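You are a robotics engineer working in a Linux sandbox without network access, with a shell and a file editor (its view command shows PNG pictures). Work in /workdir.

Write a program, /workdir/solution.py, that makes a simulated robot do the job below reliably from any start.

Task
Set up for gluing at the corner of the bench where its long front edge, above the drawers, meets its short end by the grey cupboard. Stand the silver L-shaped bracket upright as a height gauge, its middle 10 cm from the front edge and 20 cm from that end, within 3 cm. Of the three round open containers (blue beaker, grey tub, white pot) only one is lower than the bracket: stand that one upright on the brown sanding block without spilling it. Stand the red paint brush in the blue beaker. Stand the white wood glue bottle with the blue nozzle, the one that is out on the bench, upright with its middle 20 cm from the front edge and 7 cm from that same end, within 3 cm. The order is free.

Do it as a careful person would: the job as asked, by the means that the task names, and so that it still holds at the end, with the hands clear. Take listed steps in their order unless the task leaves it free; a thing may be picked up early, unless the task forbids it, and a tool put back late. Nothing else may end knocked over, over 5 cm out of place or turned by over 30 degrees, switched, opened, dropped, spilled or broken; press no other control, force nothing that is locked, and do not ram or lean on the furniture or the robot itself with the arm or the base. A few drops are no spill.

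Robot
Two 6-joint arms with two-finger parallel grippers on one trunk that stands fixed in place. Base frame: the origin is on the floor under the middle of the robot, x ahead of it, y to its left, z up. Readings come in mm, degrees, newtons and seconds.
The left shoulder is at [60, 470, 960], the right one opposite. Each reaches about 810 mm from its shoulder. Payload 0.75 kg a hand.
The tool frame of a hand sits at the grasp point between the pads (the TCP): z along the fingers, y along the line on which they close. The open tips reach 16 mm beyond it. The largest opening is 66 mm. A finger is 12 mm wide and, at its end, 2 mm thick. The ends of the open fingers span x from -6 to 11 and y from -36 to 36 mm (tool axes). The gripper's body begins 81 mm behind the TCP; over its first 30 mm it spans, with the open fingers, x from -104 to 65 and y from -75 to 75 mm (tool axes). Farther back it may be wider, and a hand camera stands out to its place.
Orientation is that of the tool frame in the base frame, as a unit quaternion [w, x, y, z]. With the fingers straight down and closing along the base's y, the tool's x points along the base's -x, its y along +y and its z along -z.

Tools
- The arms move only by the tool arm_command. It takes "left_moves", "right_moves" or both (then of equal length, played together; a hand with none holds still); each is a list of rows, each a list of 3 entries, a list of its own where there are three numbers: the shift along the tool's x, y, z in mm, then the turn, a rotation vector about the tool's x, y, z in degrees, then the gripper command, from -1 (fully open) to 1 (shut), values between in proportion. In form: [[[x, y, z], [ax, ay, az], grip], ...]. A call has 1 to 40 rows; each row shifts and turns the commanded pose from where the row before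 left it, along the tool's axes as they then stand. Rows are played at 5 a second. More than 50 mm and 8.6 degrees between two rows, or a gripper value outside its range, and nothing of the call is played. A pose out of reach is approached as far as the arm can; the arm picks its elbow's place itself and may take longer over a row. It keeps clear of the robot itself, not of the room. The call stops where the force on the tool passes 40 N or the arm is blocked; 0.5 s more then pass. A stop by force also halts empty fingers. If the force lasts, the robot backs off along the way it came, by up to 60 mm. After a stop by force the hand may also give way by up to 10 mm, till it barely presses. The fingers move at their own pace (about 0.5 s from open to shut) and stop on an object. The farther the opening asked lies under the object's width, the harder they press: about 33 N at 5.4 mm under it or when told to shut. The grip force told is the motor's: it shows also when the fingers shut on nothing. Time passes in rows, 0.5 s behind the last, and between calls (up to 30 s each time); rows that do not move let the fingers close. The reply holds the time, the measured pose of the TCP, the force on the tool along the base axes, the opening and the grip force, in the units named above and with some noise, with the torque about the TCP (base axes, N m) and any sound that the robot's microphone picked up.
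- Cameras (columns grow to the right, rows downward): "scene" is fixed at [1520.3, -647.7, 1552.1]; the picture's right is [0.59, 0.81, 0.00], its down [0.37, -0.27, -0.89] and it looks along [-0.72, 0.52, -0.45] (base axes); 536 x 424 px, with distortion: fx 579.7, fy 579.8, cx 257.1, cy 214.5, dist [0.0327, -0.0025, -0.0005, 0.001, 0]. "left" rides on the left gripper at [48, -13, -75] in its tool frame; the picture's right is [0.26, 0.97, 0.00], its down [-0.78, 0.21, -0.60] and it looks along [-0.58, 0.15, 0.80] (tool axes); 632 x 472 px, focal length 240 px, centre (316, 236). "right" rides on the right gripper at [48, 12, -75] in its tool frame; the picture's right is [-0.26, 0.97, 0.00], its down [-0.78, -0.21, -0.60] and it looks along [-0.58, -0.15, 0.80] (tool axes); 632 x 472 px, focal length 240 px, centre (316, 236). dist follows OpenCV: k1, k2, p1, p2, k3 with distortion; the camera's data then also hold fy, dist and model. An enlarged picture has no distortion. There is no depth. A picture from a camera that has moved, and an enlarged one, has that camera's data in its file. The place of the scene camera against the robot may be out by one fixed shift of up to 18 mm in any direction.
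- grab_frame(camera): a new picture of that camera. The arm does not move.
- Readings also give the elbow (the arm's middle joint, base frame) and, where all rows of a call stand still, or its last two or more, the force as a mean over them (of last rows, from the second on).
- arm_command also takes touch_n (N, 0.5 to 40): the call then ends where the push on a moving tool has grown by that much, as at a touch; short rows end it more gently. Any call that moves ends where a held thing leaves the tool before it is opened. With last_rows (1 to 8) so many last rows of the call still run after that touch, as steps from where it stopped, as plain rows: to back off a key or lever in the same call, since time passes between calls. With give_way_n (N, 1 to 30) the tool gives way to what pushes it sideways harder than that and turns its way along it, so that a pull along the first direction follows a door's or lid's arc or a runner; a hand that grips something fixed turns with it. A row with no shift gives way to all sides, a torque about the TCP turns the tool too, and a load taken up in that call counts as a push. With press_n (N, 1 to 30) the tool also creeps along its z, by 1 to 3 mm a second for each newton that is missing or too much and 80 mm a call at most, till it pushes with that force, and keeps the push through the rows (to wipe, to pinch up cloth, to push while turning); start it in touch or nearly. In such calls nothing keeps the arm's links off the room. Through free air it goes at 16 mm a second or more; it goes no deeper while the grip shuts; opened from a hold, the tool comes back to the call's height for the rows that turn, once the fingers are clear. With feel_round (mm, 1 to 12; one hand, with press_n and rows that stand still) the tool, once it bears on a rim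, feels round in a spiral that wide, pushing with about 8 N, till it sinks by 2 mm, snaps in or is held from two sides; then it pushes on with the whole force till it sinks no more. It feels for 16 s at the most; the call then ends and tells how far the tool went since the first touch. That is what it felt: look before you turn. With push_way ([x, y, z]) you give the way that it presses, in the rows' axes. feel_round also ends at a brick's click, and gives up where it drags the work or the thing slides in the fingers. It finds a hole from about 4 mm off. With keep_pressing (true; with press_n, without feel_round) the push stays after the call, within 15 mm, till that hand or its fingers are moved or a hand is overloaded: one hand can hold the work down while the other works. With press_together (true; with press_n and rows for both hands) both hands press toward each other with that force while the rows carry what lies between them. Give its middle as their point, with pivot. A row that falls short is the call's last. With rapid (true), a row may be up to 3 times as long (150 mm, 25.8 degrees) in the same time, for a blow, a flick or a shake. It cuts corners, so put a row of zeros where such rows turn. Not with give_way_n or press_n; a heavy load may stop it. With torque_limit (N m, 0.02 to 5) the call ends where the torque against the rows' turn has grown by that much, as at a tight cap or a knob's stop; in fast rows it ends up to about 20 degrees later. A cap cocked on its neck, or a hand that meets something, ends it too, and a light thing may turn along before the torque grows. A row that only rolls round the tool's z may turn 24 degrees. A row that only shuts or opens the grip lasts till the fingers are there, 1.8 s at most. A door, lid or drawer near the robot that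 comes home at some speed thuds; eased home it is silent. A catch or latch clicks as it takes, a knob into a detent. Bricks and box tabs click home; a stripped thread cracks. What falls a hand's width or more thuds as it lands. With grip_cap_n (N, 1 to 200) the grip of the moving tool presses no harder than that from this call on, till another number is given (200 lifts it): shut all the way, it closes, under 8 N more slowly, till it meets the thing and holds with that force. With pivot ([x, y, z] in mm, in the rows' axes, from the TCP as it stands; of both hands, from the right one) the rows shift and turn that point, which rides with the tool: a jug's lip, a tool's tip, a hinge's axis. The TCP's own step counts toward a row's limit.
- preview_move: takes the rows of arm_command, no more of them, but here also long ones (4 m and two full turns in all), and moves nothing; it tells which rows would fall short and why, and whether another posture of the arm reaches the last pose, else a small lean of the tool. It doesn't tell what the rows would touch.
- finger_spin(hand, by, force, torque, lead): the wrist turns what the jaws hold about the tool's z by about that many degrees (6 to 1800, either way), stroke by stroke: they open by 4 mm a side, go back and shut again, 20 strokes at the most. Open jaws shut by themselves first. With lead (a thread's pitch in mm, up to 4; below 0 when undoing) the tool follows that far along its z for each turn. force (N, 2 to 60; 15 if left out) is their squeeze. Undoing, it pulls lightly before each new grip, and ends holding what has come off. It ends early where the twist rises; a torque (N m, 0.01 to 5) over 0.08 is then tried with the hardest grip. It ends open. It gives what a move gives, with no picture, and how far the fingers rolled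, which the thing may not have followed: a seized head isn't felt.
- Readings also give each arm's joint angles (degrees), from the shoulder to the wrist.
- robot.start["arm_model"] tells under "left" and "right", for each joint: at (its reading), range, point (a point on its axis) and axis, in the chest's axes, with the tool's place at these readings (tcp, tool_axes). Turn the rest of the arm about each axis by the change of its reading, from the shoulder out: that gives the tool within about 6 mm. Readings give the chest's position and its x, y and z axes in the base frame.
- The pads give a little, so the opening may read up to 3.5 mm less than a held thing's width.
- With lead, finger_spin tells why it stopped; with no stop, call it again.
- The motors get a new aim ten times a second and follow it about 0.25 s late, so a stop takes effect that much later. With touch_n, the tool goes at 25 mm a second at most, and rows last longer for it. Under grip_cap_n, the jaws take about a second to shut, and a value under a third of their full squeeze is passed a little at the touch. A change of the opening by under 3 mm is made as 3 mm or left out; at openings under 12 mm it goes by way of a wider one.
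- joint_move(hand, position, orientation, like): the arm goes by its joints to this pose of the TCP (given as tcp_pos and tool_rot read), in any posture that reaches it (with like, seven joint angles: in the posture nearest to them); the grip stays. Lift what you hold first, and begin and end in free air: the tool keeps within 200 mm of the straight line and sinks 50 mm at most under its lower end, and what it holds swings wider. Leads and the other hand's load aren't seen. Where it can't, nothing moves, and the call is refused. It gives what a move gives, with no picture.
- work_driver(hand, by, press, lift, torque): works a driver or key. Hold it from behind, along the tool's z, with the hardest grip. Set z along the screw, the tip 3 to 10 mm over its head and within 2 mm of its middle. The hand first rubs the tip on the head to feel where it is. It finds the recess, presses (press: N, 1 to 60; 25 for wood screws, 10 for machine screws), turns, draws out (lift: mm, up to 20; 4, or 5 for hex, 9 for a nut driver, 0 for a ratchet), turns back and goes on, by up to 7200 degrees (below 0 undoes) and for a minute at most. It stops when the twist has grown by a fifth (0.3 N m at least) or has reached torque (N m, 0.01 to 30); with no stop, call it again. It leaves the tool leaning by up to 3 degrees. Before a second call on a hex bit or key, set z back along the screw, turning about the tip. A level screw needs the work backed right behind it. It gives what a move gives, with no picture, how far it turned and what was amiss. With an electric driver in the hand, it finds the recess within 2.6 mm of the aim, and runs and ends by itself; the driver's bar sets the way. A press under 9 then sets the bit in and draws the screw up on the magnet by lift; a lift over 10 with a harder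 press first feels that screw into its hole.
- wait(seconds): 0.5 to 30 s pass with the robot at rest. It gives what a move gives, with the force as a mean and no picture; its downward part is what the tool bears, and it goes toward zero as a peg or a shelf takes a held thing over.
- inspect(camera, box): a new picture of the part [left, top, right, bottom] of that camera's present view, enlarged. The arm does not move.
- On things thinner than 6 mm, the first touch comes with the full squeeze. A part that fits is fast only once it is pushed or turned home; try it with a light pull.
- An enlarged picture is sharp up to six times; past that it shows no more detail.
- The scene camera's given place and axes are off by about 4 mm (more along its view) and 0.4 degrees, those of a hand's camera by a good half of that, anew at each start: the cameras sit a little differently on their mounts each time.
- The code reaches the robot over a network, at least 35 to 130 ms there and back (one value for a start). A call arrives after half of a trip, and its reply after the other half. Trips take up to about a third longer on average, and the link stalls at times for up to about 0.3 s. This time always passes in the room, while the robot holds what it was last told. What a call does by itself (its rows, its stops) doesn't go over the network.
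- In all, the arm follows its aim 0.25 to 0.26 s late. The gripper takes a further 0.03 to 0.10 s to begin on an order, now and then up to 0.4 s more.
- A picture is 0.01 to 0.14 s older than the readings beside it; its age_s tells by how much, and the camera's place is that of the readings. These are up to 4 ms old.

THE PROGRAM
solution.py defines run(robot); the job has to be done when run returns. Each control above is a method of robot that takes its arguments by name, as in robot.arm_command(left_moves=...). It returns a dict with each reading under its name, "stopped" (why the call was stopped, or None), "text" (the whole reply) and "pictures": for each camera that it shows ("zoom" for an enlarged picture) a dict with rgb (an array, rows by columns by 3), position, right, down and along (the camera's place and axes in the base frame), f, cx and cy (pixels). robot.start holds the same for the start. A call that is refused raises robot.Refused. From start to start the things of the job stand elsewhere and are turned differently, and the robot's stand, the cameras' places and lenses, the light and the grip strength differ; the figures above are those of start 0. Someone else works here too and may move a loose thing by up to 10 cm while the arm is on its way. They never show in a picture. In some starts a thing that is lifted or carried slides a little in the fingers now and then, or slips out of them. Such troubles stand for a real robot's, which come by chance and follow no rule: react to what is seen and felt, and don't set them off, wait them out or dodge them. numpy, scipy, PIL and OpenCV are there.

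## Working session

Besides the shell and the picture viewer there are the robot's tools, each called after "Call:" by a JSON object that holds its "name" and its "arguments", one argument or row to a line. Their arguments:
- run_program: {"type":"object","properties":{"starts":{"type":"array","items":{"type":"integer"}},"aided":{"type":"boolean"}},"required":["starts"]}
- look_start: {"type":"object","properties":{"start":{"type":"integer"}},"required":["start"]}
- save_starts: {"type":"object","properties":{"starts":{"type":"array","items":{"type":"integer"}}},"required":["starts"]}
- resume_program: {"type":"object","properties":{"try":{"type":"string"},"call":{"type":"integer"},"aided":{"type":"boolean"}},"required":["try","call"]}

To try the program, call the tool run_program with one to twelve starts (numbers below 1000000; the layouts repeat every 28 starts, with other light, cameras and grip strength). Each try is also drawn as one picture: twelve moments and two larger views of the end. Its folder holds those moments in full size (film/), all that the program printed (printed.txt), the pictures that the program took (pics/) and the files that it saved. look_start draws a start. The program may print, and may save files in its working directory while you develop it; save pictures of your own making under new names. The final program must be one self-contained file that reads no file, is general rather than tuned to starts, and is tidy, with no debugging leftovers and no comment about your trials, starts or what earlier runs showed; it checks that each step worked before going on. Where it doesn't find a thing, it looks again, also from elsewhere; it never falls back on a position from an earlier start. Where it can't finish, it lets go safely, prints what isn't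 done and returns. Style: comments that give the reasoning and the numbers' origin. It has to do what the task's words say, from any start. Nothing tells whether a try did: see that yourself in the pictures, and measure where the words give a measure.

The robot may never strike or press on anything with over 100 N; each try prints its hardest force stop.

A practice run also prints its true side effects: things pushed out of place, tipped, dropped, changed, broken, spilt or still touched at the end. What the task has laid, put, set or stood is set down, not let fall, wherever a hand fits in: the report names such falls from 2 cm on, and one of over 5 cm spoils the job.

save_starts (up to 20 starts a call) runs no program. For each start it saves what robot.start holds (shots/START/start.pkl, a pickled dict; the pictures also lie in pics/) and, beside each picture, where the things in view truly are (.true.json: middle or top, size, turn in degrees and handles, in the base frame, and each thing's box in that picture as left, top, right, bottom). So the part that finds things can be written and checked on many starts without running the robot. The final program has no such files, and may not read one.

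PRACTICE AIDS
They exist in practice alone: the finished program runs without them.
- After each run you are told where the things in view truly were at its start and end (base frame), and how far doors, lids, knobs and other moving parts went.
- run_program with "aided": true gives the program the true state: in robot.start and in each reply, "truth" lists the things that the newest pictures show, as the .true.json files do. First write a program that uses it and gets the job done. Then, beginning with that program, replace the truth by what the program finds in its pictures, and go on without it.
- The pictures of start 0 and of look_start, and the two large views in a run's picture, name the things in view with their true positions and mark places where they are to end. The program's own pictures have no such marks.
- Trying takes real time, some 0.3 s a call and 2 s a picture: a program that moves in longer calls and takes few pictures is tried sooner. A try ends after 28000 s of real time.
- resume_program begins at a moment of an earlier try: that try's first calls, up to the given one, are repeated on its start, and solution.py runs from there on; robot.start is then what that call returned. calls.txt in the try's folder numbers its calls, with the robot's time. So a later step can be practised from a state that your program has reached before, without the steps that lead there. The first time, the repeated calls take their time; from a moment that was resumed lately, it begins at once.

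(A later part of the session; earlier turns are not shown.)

```bash
cd /workdir; cat src/c_arm.py src/d_eyes.py
```

```text
# ---------------------------------------------------------------- the arms

OPEN = 66.0  # widest opening
TIP = 16.0  # the finger tips lie this far beyond the TCP


def hand_balls(opening):
    """Balls (x, y, z, radius; tool frame) that cover a hand. The first 18 are the fingers.

    The sizes come from the robot's description and from side views of a hand.
    """
    balls = [(x, side * (opening / 2 + y), z, r) for side in (-1, 1)
             for xs, y, z, r in (((-4, 4), 1.5, 13.5, 2.5), ((-6, 6), 5.5, -1, 5), ((-11, 11), 12, -20, 8),
                                 ((-17, 17), 18, -44, 11), ((0,), 19, -62, 17)) for x in xs]
    balls += [(x, y, -90, 17) for x in (-10, 10) for y in (-60, -20, 20, 60)]  # rail
    balls += [(48, y, -79, 15) for y in (-12, 12)]  # camera
    balls += [(-90, y, -115, 27) for y in (-8, 8)] + [(-50, 0, -120, 18)]  # box across from it
    balls += [(-12, 0, -120, 32), (0, 0, -160, 36), (0, 0, -200, 38)]  # motor and wrist
    return np.array(balls, float)


def placed(pose, balls):
    """Balls given in a pose's frame (or in each of many), in the base frame."""
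    centres = carry(pose, balls[:, :3])
    return np.concatenate([centres, np.broadcast_to(balls[:, 3:], centres.shape[:-1] + (1,))], -1)


def strides(tools):
    """How far a hand goes from each pose to the next: its farthest-going part, so turns count too."""
    marks = carry(tools, [(0, 0, 0), (0, 0, -200), (-170, 0, -90), (0, 170, -90)])
    return np.linalg.norm(np.diff(marks, axis=-3), axis=-1).max(-1)


class Arm:
    """One arm, moved along paths of true joint angles.

    The readings are off by a fixed angle at each joint, and the camera sits a little off its
    mount. `error` holds those twelve numbers; Eyes works them out from pictures.
    """

    def __init__(self, link, side):
        self.link, self.side = link, side
        self.chain = Chain(side, link.state)
        self.error = np.zeros(12)
        self.asked = self.opened = OPEN  # the opening last ordered, and the one before the last grip
        self.held, self.grip = None, None  # the thing in the hand, and its pose in the tool frame
        self.troubles = 0.0  # how much has gone wrong since it was gripped
        self.wood = None  # the bench's colour in this hand's camera
        self.forget_aim()

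    def forget_aim(self):
        """The aim is never told: take it to lie in the middle of each joint's friction."""
        self.way = np.zeros(6)
        self.aim = self.reading() + self.lead(self.reading(), self.way)

    def lead(self, q, way):
        """Friction lead for a way between -1 and 1."""
        ahead, back = self.chain.lead(q, np.ones(6)), self.chain.lead(q, -np.ones(6))
        return (ahead + back) / 2 + way * (ahead - back) / 2

    def reading(self):
        """Joint angles as read; the TCP reading refines their 0.1 degree steps."""
        q = np.delete(self.link.state[self.side + "_joint angles"], 2)
        miss = self.link.state[self.side + "_tcp_pos"] - self.chain.tool(q)[:3, 3]
        return q + np.linalg.lstsq(self.chain.jacobian(q)[:3], miss, rcond=0.15)[0]

    @property
    def q(self):
        return self.reading() + self.error[:6]

    @property
    def pose(self):
        return self.chain.tool(self.q)

    @property
    def opening(self):
        return self.link.state[self.side + "_grip_width"]

    def balls(self, q=None, opening=None):
        """Balls that cover hand and forearm in the base frame: as they stand, or in other postures."""
        frames = self.chain.frames(self.q if q is None else q)
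        forearm = np.array([(0, 0, z, 36) for z in range(50, 300, 50)], float)
        return np.concatenate([placed(frames[-1], hand_balls(self.opening if opening is None else opening)),
                               placed(frames[2], forearm)], -2)

    def play(self, rows, **options):
        for first in range(0, len(rows), 40):
            self.link.state = self.link.robot.arm_command(
                **{self.side + "_moves": rows[first:first + 40]}, **options)
            if self.link.state["stopped"]:
                self.forget_aim()
                raise Trouble(f"{self.side} arm stopped: {self.link.state['stopped']}")

    def row(self, twist=np.zeros(6)):
        return [twist[:3].tolist(), twist[3:].tolist(), float(1 - 2 * self.asked / OPEN)]

    def set_jaws(self, opening, **options):
        self.asked = opening
        self.play([self.row(), self.row()], **options)

    def drive(self, points, eagerness=1.0):
        """One row for each set of joint angles, with the aim leading by each joint's friction."""
        q = self.q
        origin = self.aim - q - self.lead(q, self.way)
        turning = q.copy()  # where each joint was farthest along its present way
        rows = []
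        for point in points:
            turns = (abs(point - turning) > 0.07) & ((point - turning) * self.way <= 0)
            self.way = np.where(turns, np.sign(point - turning) * eagerness, self.way)
            turning = np.where((point - turning) * self.way > 0, point, turning)
            aim = origin + point + self.lead(point, self.way)
            size = twist_between(self.chain.tool(self.aim), self.chain.tool(aim))
            parts = int(max(np.linalg.norm(size[:3]) / 47, np.linalg.norm(size[3:]) / 8)) + 1  # row limits
            poses = self.chain.tool(np.linspace(self.aim, aim, parts + 1))
            rows += [self.row(twist_between(a, b)) for a, b in zip(poses, poses[1:])]
            self.aim = aim
        self.play(rows)

    def follow(self, path, pace=30.0):
        """Run a path of joint angles, easing in and out, at up to `pace` mm a row."""
        path = np.vstack([self.q, path])
        along = np.r_[0, np.cumsum(strides(self.chain.tool(path)) + 1e-6)]
        count = max(2, int(np.ceil(along[-1] / pace * np.pi / 2)))
        at = along[-1] * (1 - np.cos(np.pi * np.arange(1, count + 1) / count)) / 2
        self.drive(np.array([np.interp(at, along, column) for column in path.T]).T)

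    def settle(self, pose, within=3.0, tries=4):
        """Nudge the joints till the tool is at the pose. Returns how far off it still is.

        An error across the jaws counts double. The sticky shoulder and elbow are asked for
        little, and less still where they would have to turn back; the wrist makes up for them.
        """
        weights = np.array([1, 2, 1, 1, 1, 1.0])
        for attempt in range(tries + 1):
            q, now = self.q, self.pose
            miss = weights * twist_between(now, pose)
            off = np.linalg.norm(miss[:3])
            if attempt == tries or off <= within and np.linalg.norm(miss[3:]) < 3:
                return off
            slope = weights[:, None] * (np.kron(np.eye(2), now[:3, :3].T) @ self.chain.jacobian(q))
            step = np.zeros(6)
            for _ in range(3):
                reluctance = np.array([1.5, 2, 1.5, 0.5, 0.5, 0.3]) * np.where(step * self.way < 0, [1, 3, 2, 1, 1, 1], 1)
                step = np.linalg.solve(slope.T @ slope + np.diag(reluctance**2), slope.T @ miss)
            self.drive([q + step], eagerness=0.8)  # rather short than past: a second turn would hunt

    def line(self, start, goal):
        """Joint angles along the straight way between two poses."""
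        twist = twist_between(start, goal)
        count = int(max(np.linalg.norm(twist[:3]) / 8, np.linalg.norm(twist[3:]) / 4)) + 1
        return self.chain.joints(np.array([start @ screw(twist * k / count) for k in range(1, count + 1)]))

    def slide(self, goal, pace=12.0):
        """Go straight to a pose nearby."""
        path = self.line(self.pose, goal)
        if not np.isfinite(path).all() or abs(np.diff(np.vstack([self.q, path]), axis=0)).max() > 45:
            raise Trouble(f"the {self.side} arm cannot go straight there")
        self.follow(path, pace)


class Link:
    """The robot and its newest readings."""

    def __init__(self, robot):
        self.robot, self.state = robot, robot.start
        self.failures = Trouble, robot.Refused, ValueError  # the last comes of a fit with nothing to go by


# ---------------------------------------------------------------- pictures and calibration

class Sheet:
    """A square-on map of a level plane: `size` mm round a middle, `pitch` mm a pixel."""

    def __init__(self, middle, size, pitch):
        self.pitch = pitch
        self.corner = np.asarray(middle[:2], float) - np.divide(size, 2)
        self.shape = tuple(np.broadcast_to(np.divide(size, pitch), 2).astype(int)[::-1])

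    def place(self, column, row):
        return self.corner + self.pitch * np.stack([column, row], -1)

    def pixel(self, xy):
        return (np.asarray(xy)[..., :2] - self.corner) / self.pitch

    def distance(self, xy):
        """Each pixel's distance from a place."""
        rows, columns = np.ogrid[:self.shape[0], :self.shape[1]]
        column, row = self.pixel(xy)
        return self.pitch * np.hypot(columns - column, rows - row)


WORK = (560.0, 0.0), (760, 920)  # middle and size of the area that the arms reach over the bench


def blur(image, sigma):
    return cv2.GaussianBlur(image, (0, 0), sigma)


class View:
    """What one hand's camera shows from one place: the whole picture and enlarged parts."""

    def __init__(self, arm, pictures):
        self.arm, self.q, picture = arm, arm.reading(), pictures[0]
        self.told = shift(*picture["position"])
        u, _, v = np.linalg.svd(np.array([picture[k] for k in ("right", "down", "along")]).T)
        self.told[:3, :3] = u @ v
        self.own = np.zeros(6)  # what the arm's errors leave unexplained in this one view
        self.locate()
        self.paste(pictures)

    def locate(self):
        """Work out the camera's true pose; returns its derivative by the arm's twelve errors."""
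        chain, error = self.arm.chain, self.arm.error
        self.tool = chain.tool(self.q + error[:6])
        self.pose = self.tool @ np.linalg.solve(chain.tool(self.q), self.told) @ screw(error[6:])
        slope = chain.jacobian(self.q + error[:6])
        slope[:3] += np.radians(np.cross(slope[3:].T, self.pose[:3, 3] - self.tool[:3, 3]).T)
        slope = np.hstack([slope, np.kron(np.eye(2), self.pose[:3, :3])])
        self.pose[:3, :3] = screw(self.own)[:3, :3] @ self.pose[:3, :3]
        self.pose[:3, 3] += self.own[:3]
        return slope

    def paste(self, pictures):
        """One image of twice the size from all pictures; a fourth layer is 0 on the hand's own fingers."""
        lenses = [np.array([[p["f"], 0, p["cx"] - 0.5], [0, p["f"], p["cy"] - 0.5], [0, 0, 1]]) for p in pictures]
        self.lens = np.array([[2, 0, 0.5], [0, 2, 0.5], [0, 0, 1]]) @ lenses[0]
        size = 2 * pictures[0]["rgb"].shape[1], 2 * pictures[0]["rgb"].shape[0]
        image = cv2.resize(pictures[0]["rgb"], size)
        for lens, picture in zip(lenses[1:], pictures[1:]):
            cv2.warpAffine(picture["rgb"], (self.lens @ np.linalg.inv(lens))[:2], size, image,
                           borderMode=cv2.BORDER_TRANSPARENT)
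        seen = np.full(size[::-1], 255, np.uint8)
        for side in (-1, 1):
            # A finger's outline from side views, with about 2 mm to spare.
            corners = [(x * wide, side * (self.arm.opening / 2 + y), z) for x in (-1, 1) for wide, ys, z in (
                (8, (-2, 4), 18), (21, (1, 22), -22), (30, (3, 32), -45), (25, (4, 32), -62)) for y in ys]
            pixels = self.project(carry(self.tool, corners))
            cv2.fillConvexPoly(seen, cv2.convexHull(pixels.astype(np.int32)), 0)
        self.image = np.dstack([image, seen])

    def project(self, points):
        """Pixels of base-frame points; those behind the camera land far outside."""
        points = (points - self.pose[:3, 3]) @ (self.lens @ self.pose[:3, :3].T).T
        return np.where(points[..., 2:] > 2, points[..., :2] / np.maximum(points[..., 2:], 2), -9999)

    def flatten(self, sheet):
        """The view laid onto the bench top: log colour, and where it is seen."""
        to_camera = np.linalg.inv(self.pose)[:3] @ np.array(
            [[sheet.pitch, 0, sheet.corner[0]], [0, sheet.pitch, sheet.corner[1]], [0, 0, BENCH], [0, 0, 1]])
        laid = cv2.warpPerspective(self.image, self.lens @ to_camera, sheet.shape[::-1],
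                                   flags=cv2.INTER_LINEAR | cv2.WARP_INVERSE_MAP)
        rows, columns = np.ogrid[:sheet.shape[0], :sheet.shape[1]]
        seen = (laid[..., 3] == 255) & (to_camera[2, 0] * columns + to_camera[2, 1] * rows + to_camera[2, 2] > 0)
        seen &= sheet.distance(self.pose[:2, 3]) < 2.0 * (self.pose[2, 3] - BENCH)  # flatter is all smear
        return np.log(laid[..., :3].astype(np.float32) + 8), seen

    def read_grain(self):
        """Note the wood's colour in this light, and its grain as a pattern of even contrast."""
        colour, seen = self.flatten(GRAIN)
        soft = blur(colour, 2)
        red, yellow, light = soft[..., 0] - soft[..., 1], soft[..., 1] - soft[..., 2], soft.mean(2)
        # Anything beige first, wide enough for every colour cast; then what is near its median.
        beige = seen & (red > 0.08) & (red < 0.45) & (yellow > 0.1) & (yellow < 0.55) & (light > 3.7)
        self.wood = np.median(soft[beige], axis=0) if beige.sum() > 500 else np.log([180.0, 150.0, 110.0])
        wood = seen & (light > 3.7) & (abs(red - self.wood[0] + self.wood[1]) < 0.09) & (
            abs(yellow - self.wood[1] + self.wood[2]) < 0.12)
        wood = cv2.erode(wood.astype(np.uint8), np.ones((7, 7))).astype(np.float32)

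        def mean(image, sigma):
            return blur(image * wood, sigma) / (blur(wood, sigma) + 1e-3)

        grain = (mean(colour.mean(2), 1) - mean(colour.mean(2), 4)) * wood
        self.grain = np.clip(grain / (np.sqrt(mean(grain**2, 8)) + 2e-3), -2, 2)
        self.on_wood, self.grain_pose = wood > 0, self.pose.copy()

    def meet_bench(self, rays):
        """Where rays (camera frame) meet the bench, and the derivative by the camera's pose."""
        rays = rays @ self.pose[:3, :3].T
        rays = rays * (BENCH - self.pose[2, 3]) / rays[:, 2:]
        moves = np.concatenate([np.tile(np.eye(3), (len(rays), 1, 1)),
                                np.radians(np.cross(np.eye(3), rays[:, None])).transpose(0, 2, 1)], 2)
        return self.pose[:2, 3] + rays[:, :2], moves[:, :2] - (rays[:, :2] / rays[:, 2:])[..., None] * moves[:, 2:]


GRAIN = Sheet(*WORK, 0.8)  # the grain's streaks are 1 to 2 mm wide


def tie(a, b, reach, step=36):
    """Spots of wood grain that two views share, as rays of each; sought within `reach` mm."""
    half, reach = 24, int(reach / GRAIN.pitch)
    shared = cv2.blur((a.on_wood & b.on_wood).astype(np.float32), (2 * half, 2 * half))
    edge, found = half + reach, []
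    for row in range(edge, GRAIN.shape[0] - edge, step):
        for column in range(edge, GRAIN.shape[1] - edge, step):
            if shared[row, column] < 0.7:
                continue
            fit = cv2.matchTemplate(b.grain[row - edge:row + edge, column - edge:column + edge],
                                    a.grain[row - half:row + half, column - half:column + half],
                                    cv2.TM_CCOEFF_NORMED)
            _, peak, _, (i, j) = cv2.minMaxLoc(fit)
            if peak < 0.4 or not (0 < i < 2 * reach and 0 < j < 2 * reach):
                continue
            n = fit[j - 1:j + 2, i - 1:i + 2]  # a paraboloid through these gives the fraction of a pixel
            skew = (n[2, 2] + n[0, 0] - n[0, 2] - n[2, 0]) / 4
            curve = np.array([[n[1, 2] + n[1, 0] - 2 * peak, skew], [skew, n[2, 1] + n[0, 1] - 2 * peak]])
            if np.linalg.det(curve) > 1e-9:
                di, dj = np.linalg.solve(curve, [(n[1, 0] - n[1, 2]) / 2, (n[0, 1] - n[2, 1]) / 2])
                if max(abs(di), abs(dj)) < 1.5:
                    found.append((column, row, column + i - reach + di, row + j - reach + dj))
    found = np.reshape(found, (-1, 4))
    rays = [carry(np.linalg.inv(view.grain_pose), np.c_[GRAIN.place(*pixels.T), np.full(len(found), BENCH)])
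            for view, pixels in ((a, found[:, :2]), (b, found[:, 2:]))]
    return a, b, rays[0], rays[1]


class Eyes:
    """Takes views, and keeps the arms' errors fitted so that all views agree on the bench top."""

    # Expected size of each joint's error, of the mount's, and of one view's own (mm, degrees).
    ARM_SPREAD = [1.5, 0.8, 1.0, 3.0, 2.5, 3.0, 1.5, 1.5, 2.5, 0.25, 0.25, 0.25]
    OWN_SPREAD = [0.5, 0.5, 0.5, 0.1, 0.1, 0.1]

    def __init__(self, link, arms):
        self.link, self.arms = link, arms
        self.views, self.ties = [], []
        self.wood = None  # spots of the bench top on which the views agree

    def shoot(self, arm, boxes=(), at=None):
        """A view from a hand, with some boxes enlarged, or the part round a base-frame point."""
        robot = self.link.robot
        pictures = [robot.grab_frame(camera=arm.side)["pictures"][arm.side]]
        view = View(arm, pictures)
        if at is not None:
            size = np.array(pictures[0]["rgb"].shape[1::-1]) // 2
            middle = view.project(at) / 2
            corner = np.clip(middle - size / 2, 0, size).astype(int)
            boxes = [[*corner.tolist(), *(corner + size).tolist()]] if (abs(middle - size) < size).all() else []
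        if boxes:
            view.paste(pictures + [robot.inspect(camera=arm.side, box=box)["pictures"]["zoom"] for box in boxes])
        view.other_arm = self.arms[arm is self.arms[0]].balls()
        return view

    def partners(self, view, others, count):
        """The views that share most wood with it. From 60 mm apart the floor no longer matches."""
        shared = [(view.on_wood[::8, ::8] & other.on_wood[::8, ::8]).sum()
                  * (np.linalg.norm(view.pose[:3, 3] - other.pose[:3, 3]) > 60) for other in others]
        return [others[k] for k in np.argsort(shared)[::-1][:count] if shared[k]]

    def adjust(self, tolerances):
        """Gauss-Newton steps on all errors; ties off by more than each tolerance count little."""
        count, own = len(self.views), 12 * len(self.arms)
        spread = np.r_[self.ARM_SPREAD * len(self.arms), self.OWN_SPREAD * count]
        index = {view: 6 * k + np.arange(6) for k, view in enumerate(self.views)}
        for tolerance in tolerances:
            chain = np.hstack([np.zeros((6 * count, own)), np.eye(6 * count)])
            for view in self.views:
                first = 12 * self.arms.index(view.arm)
                chain[index[view], first:first + 12] = view.locate()
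            curve, slope, agreed = np.zeros((6 * count, 6 * count)), np.zeros(6 * count), []
            for a, b, rays_a, rays_b in self.ties:
                (at_a, by_a), (at_b, by_b) = a.meet_bench(rays_a), b.meet_bench(rays_b)
                miss, by = at_a - at_b, np.concatenate([by_a, -by_b], 2)
                # Misses count in parts of the cameras' height, or lowering both would seem a gain.
                by[:, :, [2, 8]] -= miss[..., None] / (a.pose[2, 3] + b.pose[2, 3] - 2 * BENCH)
                square = (miss**2).sum(1)
                weight = (tolerance / (tolerance**2 + square)) ** 2
                both = np.r_[index[a], index[b]]
                curve[np.ix_(both, both)] += np.einsum("n,nij,nik->jk", weight, by, by)
                slope[both] += np.einsum("n,nij,ni->j", weight, by, miss)
                agreed.append(at_a[square < 1])
            now = np.concatenate([arm.error for arm in self.arms] + [view.own for view in self.views])
            now -= np.linalg.solve(chain.T @ curve @ chain + np.diag(spread**-2), chain.T @ slope + now / spread**2)
            for k, arm in enumerate(self.arms):
                arm.error = now[12 * k:12 * k + 12]
            for view in self.views:
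                view.own = now[own + index[view]]
        for view in self.views:
            view.locate()
        return np.vstack(agreed)

    def calibrate(self, views):
        """Fit from scratch: a wide search first (6 degrees at 400 mm is 42 mm), then a close one."""
        self.views = views
        for reach, step, tolerances in ((48, 44, (20, 20, 10, 10, 5, 5, 3, 2, 1)), (7, 32, (3, 2, 1, 1, 0.7))):
            for view in views:
                view.read_grain()
            pairs = {frozenset((view, other)) for view in views for arm in self.arms
                     for other in self.partners(view, [v for v in views if v.arm is arm], 2)}
            self.ties = [tie(*sorted(pair, key=views.index), reach, step) for pair in pairs]
            self.wood = self.adjust(tolerances)
        for arm in self.arms:
            arm.wood = np.median([view.wood for view in views if view.arm is arm], axis=0)
        self.views, self.ties = [], []
```

```bash
cd /workdir; cat src/e_find.py src/f_plan.py
```

```text
# ---------------------------------------------------------------- finding things

# Ranges of log(red / green), log(green / blue) and log brightness, each less that of the
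# bench's wood in the same camera, which takes out the colour cast and the light.
COLOURS = {
    "pale blue": ((-0.6, -0.22), (-0.6, -0.2), (-1.2, 0.5)),
    "deep blue": ((-1.5, -0.36), (-1.5, -0.55), (-1.5, 0.3)),
    "cork": ((0.06, 0.4), (0.11, 0.6), (-1.0, 0.4)),
    "red": ((0.35, 2.0), (-0.35, 0.12), (-1.5, 0.4)),
    "black": ((-0.3, 0.3), (-0.4, 0.25), (-4.0, -0.85)),
    "cream": ((-0.18, -0.06), (-0.14, 0.05), (0.05, 0.9)),
    "white": ((-0.25, -0.07), (-0.34, -0.1), (-0.7, 1.0)),
    "steel": ((-0.27, -0.04), (-0.33, -0.05), (-0.8, 1.0)),
    "wood": ((-0.07, 0.08), (-0.09, 0.1), (-0.6, 0.5)),
}


def packed(image):
    """A map in thousandths, at half the memory."""
    return (1000 * image).astype(np.int16)


class Sight:
    """A view made ready for asking how well a thing in some pose would explain it.

    A map of level n has 1 / 2**n of the view's size.
    """

    def __init__(self, view):
        self.view, self.eye, self.maps = view, view.pose[:3, 3], {}
        logs, seen = self.logs(1)
        self.tones = packed(np.dstack([logs @ np.float32([[1, 0, 1 / 3], [-1, 1, 1 / 3], [0, -1, 1 / 3]]), seen]))

    def logs(self, level):
        """Log colour, less that of the wood, and where the hand's own fingers are not in the way."""
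        logs = np.log(self.view.image[..., :3] + np.float32(8)) - np.float32(self.view.arm.wood)
        for _ in range(level):
            logs = cv2.pyrDown(logs)
        return logs, self.view.image[::2**level, ::2**level, 3:] > 0

    def edges(self, distance, sharp):
        """A map of edges, about 1 mm wide at that distance, as cosine and sine of twice their angle; and its level."""
        level = int(np.clip(round(np.log2(0.5 * self.view.lens[0, 0] / distance)), 0, 2))
        if level not in self.maps:
            logs, seen = self.logs(level)
            gx, gy = (cv2.Sobel(blur(logs, 1.1), -1, *order, scale=0.15) for order in ((1, 0), (0, 1)))
            xx, yy, xy = ((a * b).mean(2) for a, b in ((gx, gx), (gy, gy), (gx, gy)))
            # A step of 12 % in brightness counts half, so the wood's grain counts little.
            fine = np.dstack([xx - yy, 2 * xy]) / (xx + yy + 0.04**2)[..., None] * seen
            self.maps[level] = (packed(2 * blur(cv2.pyrDown(fine), 1.9)), level + 1), (packed(fine), level)
        return self.maps[level][int(sharp)]

    @staticmethod
    def read(pixels, image, level):
        return cv2.remap(image, (pixels / 2**level).astype(np.float32), None, cv2.INTER_LINEAR) * np.float32(0.001)

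    def sees(self, points):
        return self.read(self.view.project(points), self.tones, 1)[..., 3] > 0.99

    def colour(self, points, name):
        """For each point, how well it has that colour (0 to 1) and whether it is in view."""
        tones = self.read(self.view.project(points), self.tones, 1)
        low, high = np.float32(COLOURS[name]).T
        inside = np.minimum(tones[..., :3] - low, high - tones[..., :3]) / np.float32([0.06, 0.06, 0.25])
        seen = tones[..., 3] > 0.99
        return np.clip(0.5 + inside.min(-1), 0, 1) * seen, seen

    def edge(self, points, ways, sharp):
        """For each point, how clearly an edge runs that way (-1 to 1) and whether it is in view."""
        pixels = self.view.project(points)
        x, y = np.moveaxis(self.view.project(points + ways) - pixels, -1, 0)
        edges = self.edges(np.linalg.norm(points[0].mean(0) - self.eye), sharp)
        cosine, sine = np.moveaxis(self.read(pixels, *edges), -1, 0)
        seen = self.sees(points)
        return (cosine * (y * y - x * x) - sine * 2 * x * y) / (x * x + y * y + 1e-6) * seen, seen


def rate(thing, poses, sights, sharp, shown=None, step=1):
    """How well each pose fits the edges and the colours (two rows), and in how many views' worth.

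    shown holds for each sight the thing's marks and how much each counts. These weights stay
    the same for all poses, or a pose would gain by hiding its poorer marks. Without it,
    every step-th mark counts wherever it is in view.
    """
    total, count = np.zeros((2, 2, len(poses)))
    every = [(marks[::step], None) for marks in thing.marks()]
    for k, sight in enumerate(sights):
        for (marks, weights), colour in zip(shown[k] if shown else every, [None, *thing.patches]):
            points = carry(poses, marks[:, :3])
            if colour:
                values, seen = sight.colour(points, colour)
            else:
                values, seen = sight.edge(points, marks[:, 3:] @ np.swapaxes(poses[:, :3, :3], 1, 2), sharp)
            row, size = (1, len(marks) * len(thing.patches)) if colour else (0, len(marks))
            total[row] += (values @ weights if shown else values.sum(1)) / size
            count[row] += (weights.sum() if shown else seen.sum(1)) / size
    return total, count


def promise(total, count):
    """One number from a rating, to steer by: the colours lead to a thing before its edges meet.

    The added part of a view keeps a lucky glimpse from outdoing a full sight.
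    """
    edges, colours = total / (count + 0.3)
    return (edges + 0.15) * (colours + 0.05)


def merit(total, count):
    """One number from a rating, to judge by: mainly the edges, as shadow and gloss spoil colours."""
    colours = (total[1] + 0.07) / (count[1] + 0.1)  # 0.7 where none is in view
    return total[0] / (count[0] + 1e-9) * (colours + 0.3)


def polish(thing, pose, sights, spread, shown=None, frame=None, stiffness=0.002):
    """The best pose near a guess, by random steps that shrink.

    spread gives the first steps' size along and about the axes of `frame` (else the thing's own).
    """
    frame = pose if frame is None else frame
    inside = np.linalg.solve(frame, pose)
    random, best = np.random.default_rng(0), np.zeros(6)
    count = 45 * np.count_nonzero(spread)
    for scale in (1, 0.75, 0.55, 0.4, 0.3, 0.2, 0.14, 0.1, 0.07):
        twists = best + scale * random.normal(size=(count, 6)) * spread
        twists[0] = best
        scores = promise(*rate(thing, frame @ screw(twists) @ inside, sights, scale * max(spread[:3]) < 1.5, shown))
        scores -= stiffness * ((twists / (spread + 1e-9)) ** 2).sum(1)  # what the views leave open stays as it was
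        best = twists[np.argsort(scores)[-2 if scale > 0.35 else -8:]].mean(0)
    return frame @ screw(best) @ inside


def search(thing, places, sights, stance):
    """A few poses that may be a thing's, at any of the places (n x 3) and in the given stance.

    Every place that shows a fair share of its colour is tried in every turn. For the bracket
    that is the whole white board too, so the rough rating only names up to ten contenders.
    """
    name, points = next(iter(thing.patches.items()))
    points = carry(stance, points)
    core = points[np.argsort(np.hypot(points[:, 0], points[:, 1]))[:9]] if thing.period else points[::3]
    found = np.mean([sight.colour(places[:, None] + core, name) for sight in sights], axis=(0, 3))
    share = found[0] / (found[1] + 0.1)
    x, y, z = places[np.argsort(-share)[:max(300, (share > 0.25).sum())]].T
    period = thing.period if stance[2, 2] == 1 else 360
    frames = np.array([flat(x, y, yaw, z) for yaw in range(0, period or 1, 12)])
    ratings = [rate(thing, turned @ stance, sights, False, step=2) for turned in frames]
    scores = np.array([merit(total, count + 0.5) for total, count in ratings])
    poses, least = [], 0.65 * scores.max()
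    while len(poses) < 10 and scores.max() > least:
        frame = frames[np.unravel_index(scores.argmax(), scores.shape)]
        poses.append(polish(thing, frame @ stance, sights, np.array([3, 3, 0, 0, 0, 6 * bool(period)]), frame=frame))
        scores[abs(frames - frame)[..., :2, :].max(-2) @ [20, 20, 0, 1] < 30] = -9  # within 30 mm, less with a turn
    return poses


def find_corner(sights, wood):
    """The bench's corner as a pose: x runs along the front edge, y along the end.

    The robot faces the corner, with the drawers to its right. The edges are the clearest two
    lines, square to each other and at the bench's height, just outside the spots known to be wood.
    """
    along = np.arange(20, 500, 30)
    front = Thing("front", 360, [], [outline([(0, 0, 0), (500, 0, 0)], 8)], {"wood": [spots(along, [8, 25], [0])]})
    end = Thing("end", 360, [], [outline([(0, 0, 0), (0, 500, 0)], 8)], {"wood": [spots([8, 25], along, [0])]})
    outward, rough = np.arange(-6, 45, 2.5), []
    for heading in np.arange(-75, -15, 1.0):
        frame = flat(0, 0, heading)
        frame = frame @ shift(*np.percentile(wood @ frame[:2, :2], 0.3, axis=0))
        by_end = promise(*rate(end, frame @ shift(x=-outward), sights, False))
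        by_front = promise(*rate(front, frame @ shift(y=-outward), sights, False))
        rough.append((by_end.max() + by_front.max(), frame @ shift(-outward[by_end.argmax()], -outward[by_front.argmax()])))
    both = Thing("corner", 360, [], [front.edges, end.edges], {"wood": [front.patches["wood"], end.patches["wood"]]})
    corner = polish(both, max(rough, key=lambda pair: pair[0])[1], sights, np.array([3, 3, 0, 0, 0, 0.6]))
    clear = [np.divide(*rate(edge, corner[None], sights, True))[0, 0] for edge in (front, end)]
    log('corner', corner[:2, 3].round(1), bearing(corner[:3, 0]).round(1), np.round(clear, 2), np.percentile((wood - corner[:2, 3]) @ corner[:2, :2], 0.3, axis=0).round())
    if not min(clear) > 0.12:
        raise Trouble("the bench's corner was not found")
    return corner


# ---------------------------------------------------------------- planning

BACK = 70.0  # a hand comes and leaves straight along its fingers over this length
LIFT = 20.0  # things travel this low where they can, so that one which slips hardly falls


class Blocked(Trouble):
    """There is no free grip, place or way; nothing has moved."""


def apart(a, b):
    """For each ball of a (... x n x 4), its distance from the nearest ball of b (m x 4)."""
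    square = (a[..., :3] ** 2).sum(-1)[..., None] + (b[:, :3] ** 2).sum(-1) - 2 * a[..., :3] @ b[:, :3].T
    return (np.sqrt(np.maximum(square, 0)) - b[:, 3]).min(-1) - a[..., 3]


class Planner:
    """Rates postures by reach and by room, and finds ways between them."""

    def __init__(self, scene):
        self.scene, self.arms, self.things = scene, scene.arms, scene.things
        self.floor = BENCH  # raised while it is not known what stands where

    def room(self, arm, q, opening, load=None, spare=(), alone=False):
        """How far an arm keeps from everything else, in each of the postures q (n x 6).

        load is a thing with its pose in the tool frame. The fingers may come close
        to the things in `spare`. With `alone` the other arm is taken to be out of the way.
        """
        balls = arm.balls(q, opening)
        body = np.arange(18, balls.shape[1])
        if load:
            balls = np.concatenate([balls, placed(arm.chain.tool(q) @ load[1], load[0].balls())], 1)
        is_body = np.isin(np.arange(balls.shape[1]), body)
        room = balls[..., 2] - balls[..., 3] - self.floor + 12 * ~is_body  # fingers and load may touch the bench
        for thing in self.things.values():
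            if thing.pose is not None and thing is not arm.held and not (load and thing is load[0]):
                gap = thing.gap(balls[..., :3]) - balls[..., 3]
                room = np.minimum(room, np.where(is_body | (thing not in spare), gap, 99))
        if not alone:
            room = np.minimum(room, apart(balls, self.arms[arm is self.arms[0]].balls()))
        return room.min(1)

    def cost(self, arm, poses, opening, least=3.0, **options):
        """What speaks against each tool pose: strained joints, and less than 20 mm of room."""
        q = arm.chain.joints(poses).reshape(-1, 6)
        cost = Chain.strain(q)
        able = np.flatnonzero(cost < NEVER)
        for part in np.array_split(able, len(able) // 1000 + 1) if len(able) else ():
            room = self.room(arm, q[part], opening, **options)
            cost[part] += (np.maximum(20 - room, 0) / 10) ** 2 + NEVER * (room < least)
        return cost.reshape(poses.shape[:-2])

    def cost_in(self, arm, poses, opening, **options):
        """The same for the straight way in to each pose, or out of it."""
        return np.max([self.cost(arm, poses @ shift(z=-back), opening, **options) for back in (0, 30, BACK)], axis=0)

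    def risk(self, thing, poses):
        """What speaks against carrying a thing there, with an eye to where it would fall.

        It should be low, but not scrape; well inside the bench's edges; in front of the board and
        the tools, which begin 425 mm behind the front edge; and not over the open pot or the light bracket.
        """
        along, behind, height = np.moveaxis(carry(np.linalg.inv(self.scene.bench), poses[..., :3, 3]), -1, 0)
        risk = (np.maximum(height - LIFT, 0) / 40 + (np.maximum(LIFT - height, 0) / 4) ** 2
                + (np.maximum(45 - np.minimum(along, behind), 0) / 15) ** 2 + (np.maximum(behind - 425, 0) / 10) ** 2)
        for name, scale in ("pot", 50), ("bracket", 90):
            other = self.things[name]
            if other is not thing and other.pose is not None:
                beside = np.linalg.norm((poses - other.pose)[..., :2, 3], axis=-1)
                risk += (np.maximum(130 - beside, 0) / scale) ** 2 * (height > 45)
        return risk

    def route(self, arm, start, goal, spread, joints=lambda points: points):
        """A smooth path of joint angles between two points of any space that `joints` maps to them.

        It is a Bezier curve whose three inner control points are found by random steps.
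        """
        if not np.isfinite(goal).all():
            raise Blocked(f"the {arm.side} arm does not reach there")
        load = (arm.held, arm.grip) if arm.held else None
        random = np.random.default_rng(int(arm.link.state["clock"]))

        def curves(bends, t):
            t = t[:, None]
            weights = np.hstack([4 * t * (1 - t) ** 3, 6 * t**2 * (1 - t) ** 2, 4 * t**3 * (1 - t)])
            q = joints(start + t * (goal - start) + weights @ bends)
            known = np.nan_to_num(q)
            return q, known, self.room(arm, known.reshape(-1, 6), arm.opening, load).reshape(q.shape[:-1])

        best, fine, tested = np.zeros((3, len(start))), np.linspace(0, 1, 151), np.arange(0, 151, 6)
        room = curves(best, fine[[0, -1]])[2]
        need = np.minimum(10, np.minimum(room[0] + 15 * fine, room[1] + 15 * (1 - fine)) - 2)  # the ends may be tight
        for _ in range(5):
            for scale in (1, 1, 0.6, 0.4, 0.25, 0.15):
                steps = random.normal(size=(60, 3, len(start))) + random.normal(size=(60, 1, len(start)))
                bends = best + scale * spread * steps * random.random((60, 1, 1))
                bends[0] = best
                q, known, room = curves(bends, fine[tested])
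                tools = arm.chain.tool(known)
                toll = (1 + np.minimum(Chain.strain(q), 10) + (np.maximum(30 - room, 0) / 12) ** 2
                        + (self.risk(arm.held, tools @ arm.grip) if load else 0))
                lengths = strides(tools) + 0.3 * abs(np.diff(known, axis=1)).max(-1)
                cost = (lengths * (toll[:, 1:] + toll[:, :-1])).sum(1) + 300 * (
                    np.maximum(need[tested] + 2 - room, 0) + 5 * (Chain.strain(q) >= NEVER)).sum(1)
                best = bends[cost.argmin()]
                if cost.argmin() == 0 and room[0].min() > 30 and np.isfinite(q[0]).all() and not load:
                    break
            q, _, room = curves(best, fine)
            bad = ~np.isfinite(q).all(1) | (room < need)
            if not bad.any() and abs(np.diff(q, axis=0)).max() < 8:
                return q
            tested = np.union1d(tested, np.flatnonzero(bad)[::2])  # a tight spot lay between the tested ones
            log('  route', np.isfinite(q).all(), abs(np.diff(q, axis=0)).max().round(), room[::10].round().astype(int), room[-1].round(), (room < need).nonzero()[0], Chain.strain(q).max().round(1))
        raise Blocked(f"no free way for the {arm.side} arm")
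```

```bash
cd /workdir; cat src/g_scene.py; grep -hE "calibrated|corner" runs/01[456]_start*/log.txt
```

```text
# ---------------------------------------------------------------- keeping track

# Tool poses (x, y, z, heading, tilt, roll) for looking round. They were chosen to show the
# corner from all sides and to bend every joint differently, which the calibration needs.
# All keep the hand 35 mm above the tallest thing. Each arm waits and watches at its last.
SURVEY = {
    "left": [(612, 315, 1120, -70, 50, 90), (530, 330, 1085, -90, 10, 40), (370, 10, 1090, 10, 50, 190),
             (410, 100, 1115, 30, 60, -170), (350, 170, 1090, -90, 20, -130), (540, 220, 1110, -70, 70, -120),
             (500, 400, 1190, -70, 60, -160)],
    "right": [(452, -62, 1110, -20, 60, -200), (574, -174, 1110, 80, 50, 40), (410, -100, 1090, 70, 10, 80),
              (570, -450, 1290, 40, 60, 160), (550, -330, 1140, 80, 60, -140)],
}
TALLEST = 180.0  # the bottle is 176 mm high
TILES = [158, 150, 474, 386], [20, 0, 336, 236], [296, 0, 612, 236]  # the picture's parts beside the fingers

# A thing in its right pose has a merit of 0.45 to 1.1, down to 0.2 in an awkward view or in a
# hand's shadow. Bare wood has 0.1 at most, and the best look-alike 0.38.
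POOR, FAIR, CLEAR = 0.16, 0.35, 0.5
GLIMPSE = 0.4  # less than this part of a view tells nothing


class Moved(Trouble):
    """A thing was not where it had been seen, and has been found nearby."""


class Fit(NamedTuple):
    pose: np.ndarray
    merit: float
    seen: float

    @property
    def weight(self):
        """The merit, less for a mere glimpse."""
        return self.merit * self.seen / (self.seen + 0.3)


class Scene:
    """Where the bench and the things are."""

    def __init__(self, link, arms, things):
        self.arms, self.things = arms, things
        self.eyes = Eyes(link, arms)
        self.bench, self.doubts = None, Counter()

    def shown(self, thing, pose, sight):
        """The thing's marks for one sight, each with its weight: none if hidden, little if seen end-on."""
        eye = carry(np.linalg.inv(pose), [sight.eye])[0]
        groups = thing.marks(eye)
        marks = np.vstack([group[:, :3] for group in groups])
        lengths = np.linalg.norm(eye - marks, axis=1, keepdims=True)
        rays = (eye - marks) / lengths
        probes = carry(pose, marks + np.minimum(np.arange(4, 260, 5.0)[:, None, None], lengths) * rays)
        gaps = [apart(np.pad(probes, ((0, 0), (0, 0), (0, 1))), sight.view.other_arm) - 8] + [
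            other.gap(probes) for other in self.things.values() if other is not thing and other.pose is not None]
        weights = 1.0 * (np.min(gaps, axis=(0, 1)) > 0) * sight.sees(carry(pose[None], marks))[0]
        edges = len(groups[0])
        weights[:edges] *= np.linalg.norm(np.cross(rays[:edges], groups[0][:, 3:]), axis=1)
        if thing.name == "brush":  # seen along its length, the varnish only mirrors the room
            weights[edges:] *= 1 - rays[edges:, 0] ** 2
        if thing.name == "bracket" and eye[0] < -30:  # the plate hides the foot from behind
            at_plate = marks + rays * (-28.7 - marks[:, :1]) / np.minimum(rays[:, :1], -0.01)
            weights *= (marks[:, 0] < -27) | (abs(at_plate[:, 1]) > 21) | (at_plate[:, 2] > 61)
        if thing.name == "pot":  # the glue, 13 mm under the rim, shows only through the mouth
            at_rim = marks[:, :2] + rays[:, :2] * 13 / np.maximum(rays[:, 2:], 0.01)
            weights *= (abs(marks[:, 2] - GLUE) > 0.01) | (np.hypot(*at_rim.T) < 31)
        return list(zip(groups, np.split(weights, np.cumsum([len(group) for group in groups])[:-1])))

    def refit(self, thing, pose, sights, spread=None, frame=None, **options):
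        """The best pose near a guess, with its merit and in how many views' worth it was seen.

        Unless told otherwise, a thing that rests level stays level, and one that leans is free.
        """
        if spread is None and is_level(pose):
            spread, frame = (3, 3, 0, 0, 0, 2 * bool(thing.period)), shift(*pose[:3, 3])
        elif spread is None:
            spread = 4, 4, 4, 20, 8, 8
        shown = [self.shown(thing, pose, sight) for sight in sights]
        pose = polish(thing, pose, sights, np.array(spread, float), shown, frame, **options)
        total, count = rate(thing, pose[None], sights, True, shown)
        log('   fit', thing.name, np.round([total[0, 0] / (count[0, 0] + 1e-9), (total[1, 0] + .07) / (count[1, 0] + .1)], 2), count[0].round(2))
        return Fit(pose, merit(total, count)[0], count[0, 0])

    def seek(self, thing, sights, everywhere=True):
        """The best fit for a thing, or None.

        It is sought where it was, then standing as far round as someone may have moved it, and
        then, if asked, all over the reachable bench and in every way that it may have fallen.
        """
        places = carry(self.bench, spots(np.arange(0, 680, 5), np.arange(0, 540, 5), [0]))
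        for other in self.things.values():
            if other is not thing and other.pose is not None and thing.name != "brush":  # that may lie on top
                taken = other.gap(places + (0, 0, 15)) < -8
                if (thing.name, other.name) == ("pot", "block"):
                    places[taken, 2] += BLOCK
                else:
                    places = places[~taken]
        fits, searches, near = [], [], places
        if thing.pose is not None:
            near = places[np.linalg.norm(places[:, :2] - thing.pose[:2, 3], axis=1) < 150]
            fits, searches = [self.refit(thing, thing.pose, sights)], [(near, (0, 0))]
        if everywhere:
            searches += [(places, (0, 0))] + [(near, stance) for stance in FALLEN.get(thing.name, [])]
        for area, stance in searches:
            if len(area) and not any(fit.weight > CLEAR for fit in fits):
                fits += [self.refit(thing, pose, sights) for pose in search(thing, area, sights, thing.stance(*stance))]
        least = 0.42 if thing.name == "bracket" else 0.3  # only the bracket has look-alikes
        return max((fit for fit in fits if fit.weight > least), default=None,
                   key=lambda fit: fit.weight + 0.1 * (fit.pose[2, 2] > 0.9999))  # standing is likelier

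    def find_all(self, views):
        """Find whatever is not in a hand, in views from all round."""
        sights = [Sight(view) for view in views]
        if self.bench is None:
            self.bench = find_corner(sights, self.eyes.wood)
        for thing in self.things.values():
            if all(arm.held is not thing for arm in self.arms):
                fit = self.seek(thing, sights)
                thing.pose, thing.lost = fit.pose if fit else thing.pose, not fit

    def look(self, focus):
        """Look with both hands, closely at one thing, and check every thing that is in sight."""
        for arm in self.arms:
            if arm.held:
                arm.held.pose = arm.pose @ arm.grip
        middle = carry(focus.pose, focus.balls()[:, :3]).mean(0)
        sights = [Sight(self.eyes.shoot(arm, at=middle)) for arm in self.arms]
        for arm in self.arms:
            if arm.held:
                self.check_hold(arm, sights)
        moved = []
        for thing in self.things.values():
            if thing.lost or any(arm.held is thing for arm in self.arms):
                continue
            fit = self.refit(thing, thing.pose, sights)
            if fit.seen < GLIMPSE or fit.merit > POOR and thing is not focus:
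                continue
            if fit.merit > POOR and np.linalg.norm((fit.pose - thing.pose)[:3, 3]) < 10:
                log('   focus moved by', twist_between(thing.pose, fit.pose).round(1))
                thing.pose = fit.pose
                continue
            fit = self.seek(thing, sights, everywhere=False)
            if fit:
                log('   refound', thing.name, twist_between(thing.pose, fit.pose).round(1))
                thing.pose = fit.pose
                moved.append(thing.name)
                continue
            self.doubts[thing] += 1  # if one in the background is doubted over and over, the view is at fault
            log('   DOUBT', thing.name)
            if thing is focus or self.doubts[thing] < 3:
                raise Trouble(f"the {thing.name} is no longer seen in its place")
        if moved:
            raise Moved(f"the {' and the '.join(moved)} has moved")

    def check_hold(self, arm, sights):
        """Measure how a thing sits in the fingers; it may have turned or slid."""
        thing, tool = arm.held, arm.pose
        if arm.opening < GRIPS[thing.name].narrowest:
            raise Trouble(f"the {thing.name} has slipped out")
        pivot = shift(*(tool - thing.pose)[:3, 3]) @ thing.pose
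        spread = 3, 3, 3, 7, 7, 7 * bool(thing.period)
        fit = self.refit(thing, thing.pose, sights, spread, pivot, stiffness=0.01)
        if fit.seen < 0.3:
            return
        if fit.merit < FAIR:  # it may have gone far: between the pads it can shift two ways and turn one
            x, z, turn = grid(np.arange(-24, 25, 6), np.arange(-24, 25, 6), np.arange(-96, 97, 8))
            poses = tool @ shift(x, 0, z) @ spin(1, turn) @ arm.grip
            guess = poses[promise(*rate(thing, poses, sights, False)).argmax()]
            other = self.refit(thing, guess, sights, spread, shift(*(tool - guess)[:3, 3]) @ guess, stiffness=0.01)
            if other.seen > GLIMPSE and other.merit > fit.merit + 0.15:
                fit = other
        log('   in hand', twist_between(thing.pose, fit.pose).round(1), 'gap', thing.gap(pivot[:3, 3], fit.pose))
        if fit.merit < POOR or thing.gap(tool[:3, 3] + 8 * tool[:3, 2], fit.pose) > 10:
            raise Trouble(f"the {thing.name} is not in the hand as it should be")
        # Fits scatter by some 3 mm and 4 degrees, so a small change counts only in part.
        change = twist_between(pivot, fit.pose @ np.linalg.solve(thing.pose, pivot))
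        slid = np.linalg.norm(change[:3]) > 7 or np.linalg.norm(change[3:]) > 10
        thing.pose = fit.pose if slid else pivot @ screw(0.5 * change) @ np.linalg.solve(pivot, thing.pose)
        arm.grip = np.linalg.solve(tool, thing.pose)
        if slid:
            raise Moved(f"the {thing.name} has slid in the fingers")
66 94s corner [285.8  -0.2] -45.2 [0.45 0.79] [13. 17.]
65 90s corner [251.6  39.7] -44.4 [0.63 0.75] [16.  8.]
65 94s corner [247.4  35.1] -45.3 [0.67 0.69] [11. 19.]
65 92s corner [245.  108.5] -45.2 [0.69 0.7 ] [28.  6.]
66 95s corner [254.6  35.6] -45.3 [0.59 0.79] [24. 14.]
65 98s corner [245.7  34.5] -45.1 [0.62 0.63] [13. 20.]
54 70s calibrated 3589 10
54 70s corner [281.3  68.1] -45.3 [0.49 0.77] [11.  8.]
54 70s calibrated 3534 10
54 70s corner [287.3  -0.8] -45.7 [0.54 0.68] [10. 18.]
54 74s calibrated 3263 10
54 74s corner [253.6  34.3] -45.1 [0.67 0.79] [25. 15.]
54 72s calibrated 3055 10
54 72s corner [286.4   3.2] -45.1 [0.49 0.81] [16. 14.]
54 72s calibrated 3834 10
54 72s corner [247.7 110. ] -44.8 [0.67 0.74] [31. 18.]
54 72s calibrated 3534 10
54 72s corner [247.   34.6] -45.3 [0.65 0.7 ] [11. 20.]
54 72s calibrated 3076 10
54 72s corner [248.4  37.3] -45.0 [0.6  0.61] [13. 16.]
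54 72s calibrated 3289 10
54 72s corner [288.   69.3] -45.7 [0.67 0.7 ] [22.  6.]
54 72s calibrated 3594 10
54 72s corner [254.8  35.7] -45.3 [0.59 0.79] [24. 14.]
54 72s calibrated 3136 10
54 72s corner [320.5  36.9] -45.1 [0.36 0.71] [17. 20.]
65 87s calibrated 4672 12
65 87s corner [281.8  68.3] -45.3 [0.49 0.77] [11.  8.]
65 92s calibrated 4776 12
65 92s corner [246.9 109.5] -44.8 [0.65 0.75] [32. 18.]
65 91s calibrated 4019 12
65 91s corner [281.9  69.9] -45.1 [0.67 0.71] [12.  6.]
65 92s calibrated 4803 12
65 92s corner [248.8 107.6] -45.2 [0.62 0.71] [25. 20.]
65 91s calibrated 2174 12
65 91s corner [243.9  37.1] -44.6 [0.28 0.66] [14. 18.]
65 93s calibrated 4223 12
65 93s corner [280.9   0.9] -45.1 [0.54 0.71] [ 1. 19.]
66 93s calibrated 3838 12
66 93s corner [284.5  -3.9] -45.6 [0.58 0.72] [10. 20.]
65 93s calibrated 4287 12
65 93s corner [245.1  38.8] -45.1 [0.6  0.65] [16. 18.]
65 88s calibrated 1459 12
65 88s corner [232.  106.8] -46.2 [0.52 0.4 ] [12. 16.]
65 92s calibrated 4542 12
65 92s corner [253.8  35.5] -45.3 [0.6  0.77] [24. 15.]
```

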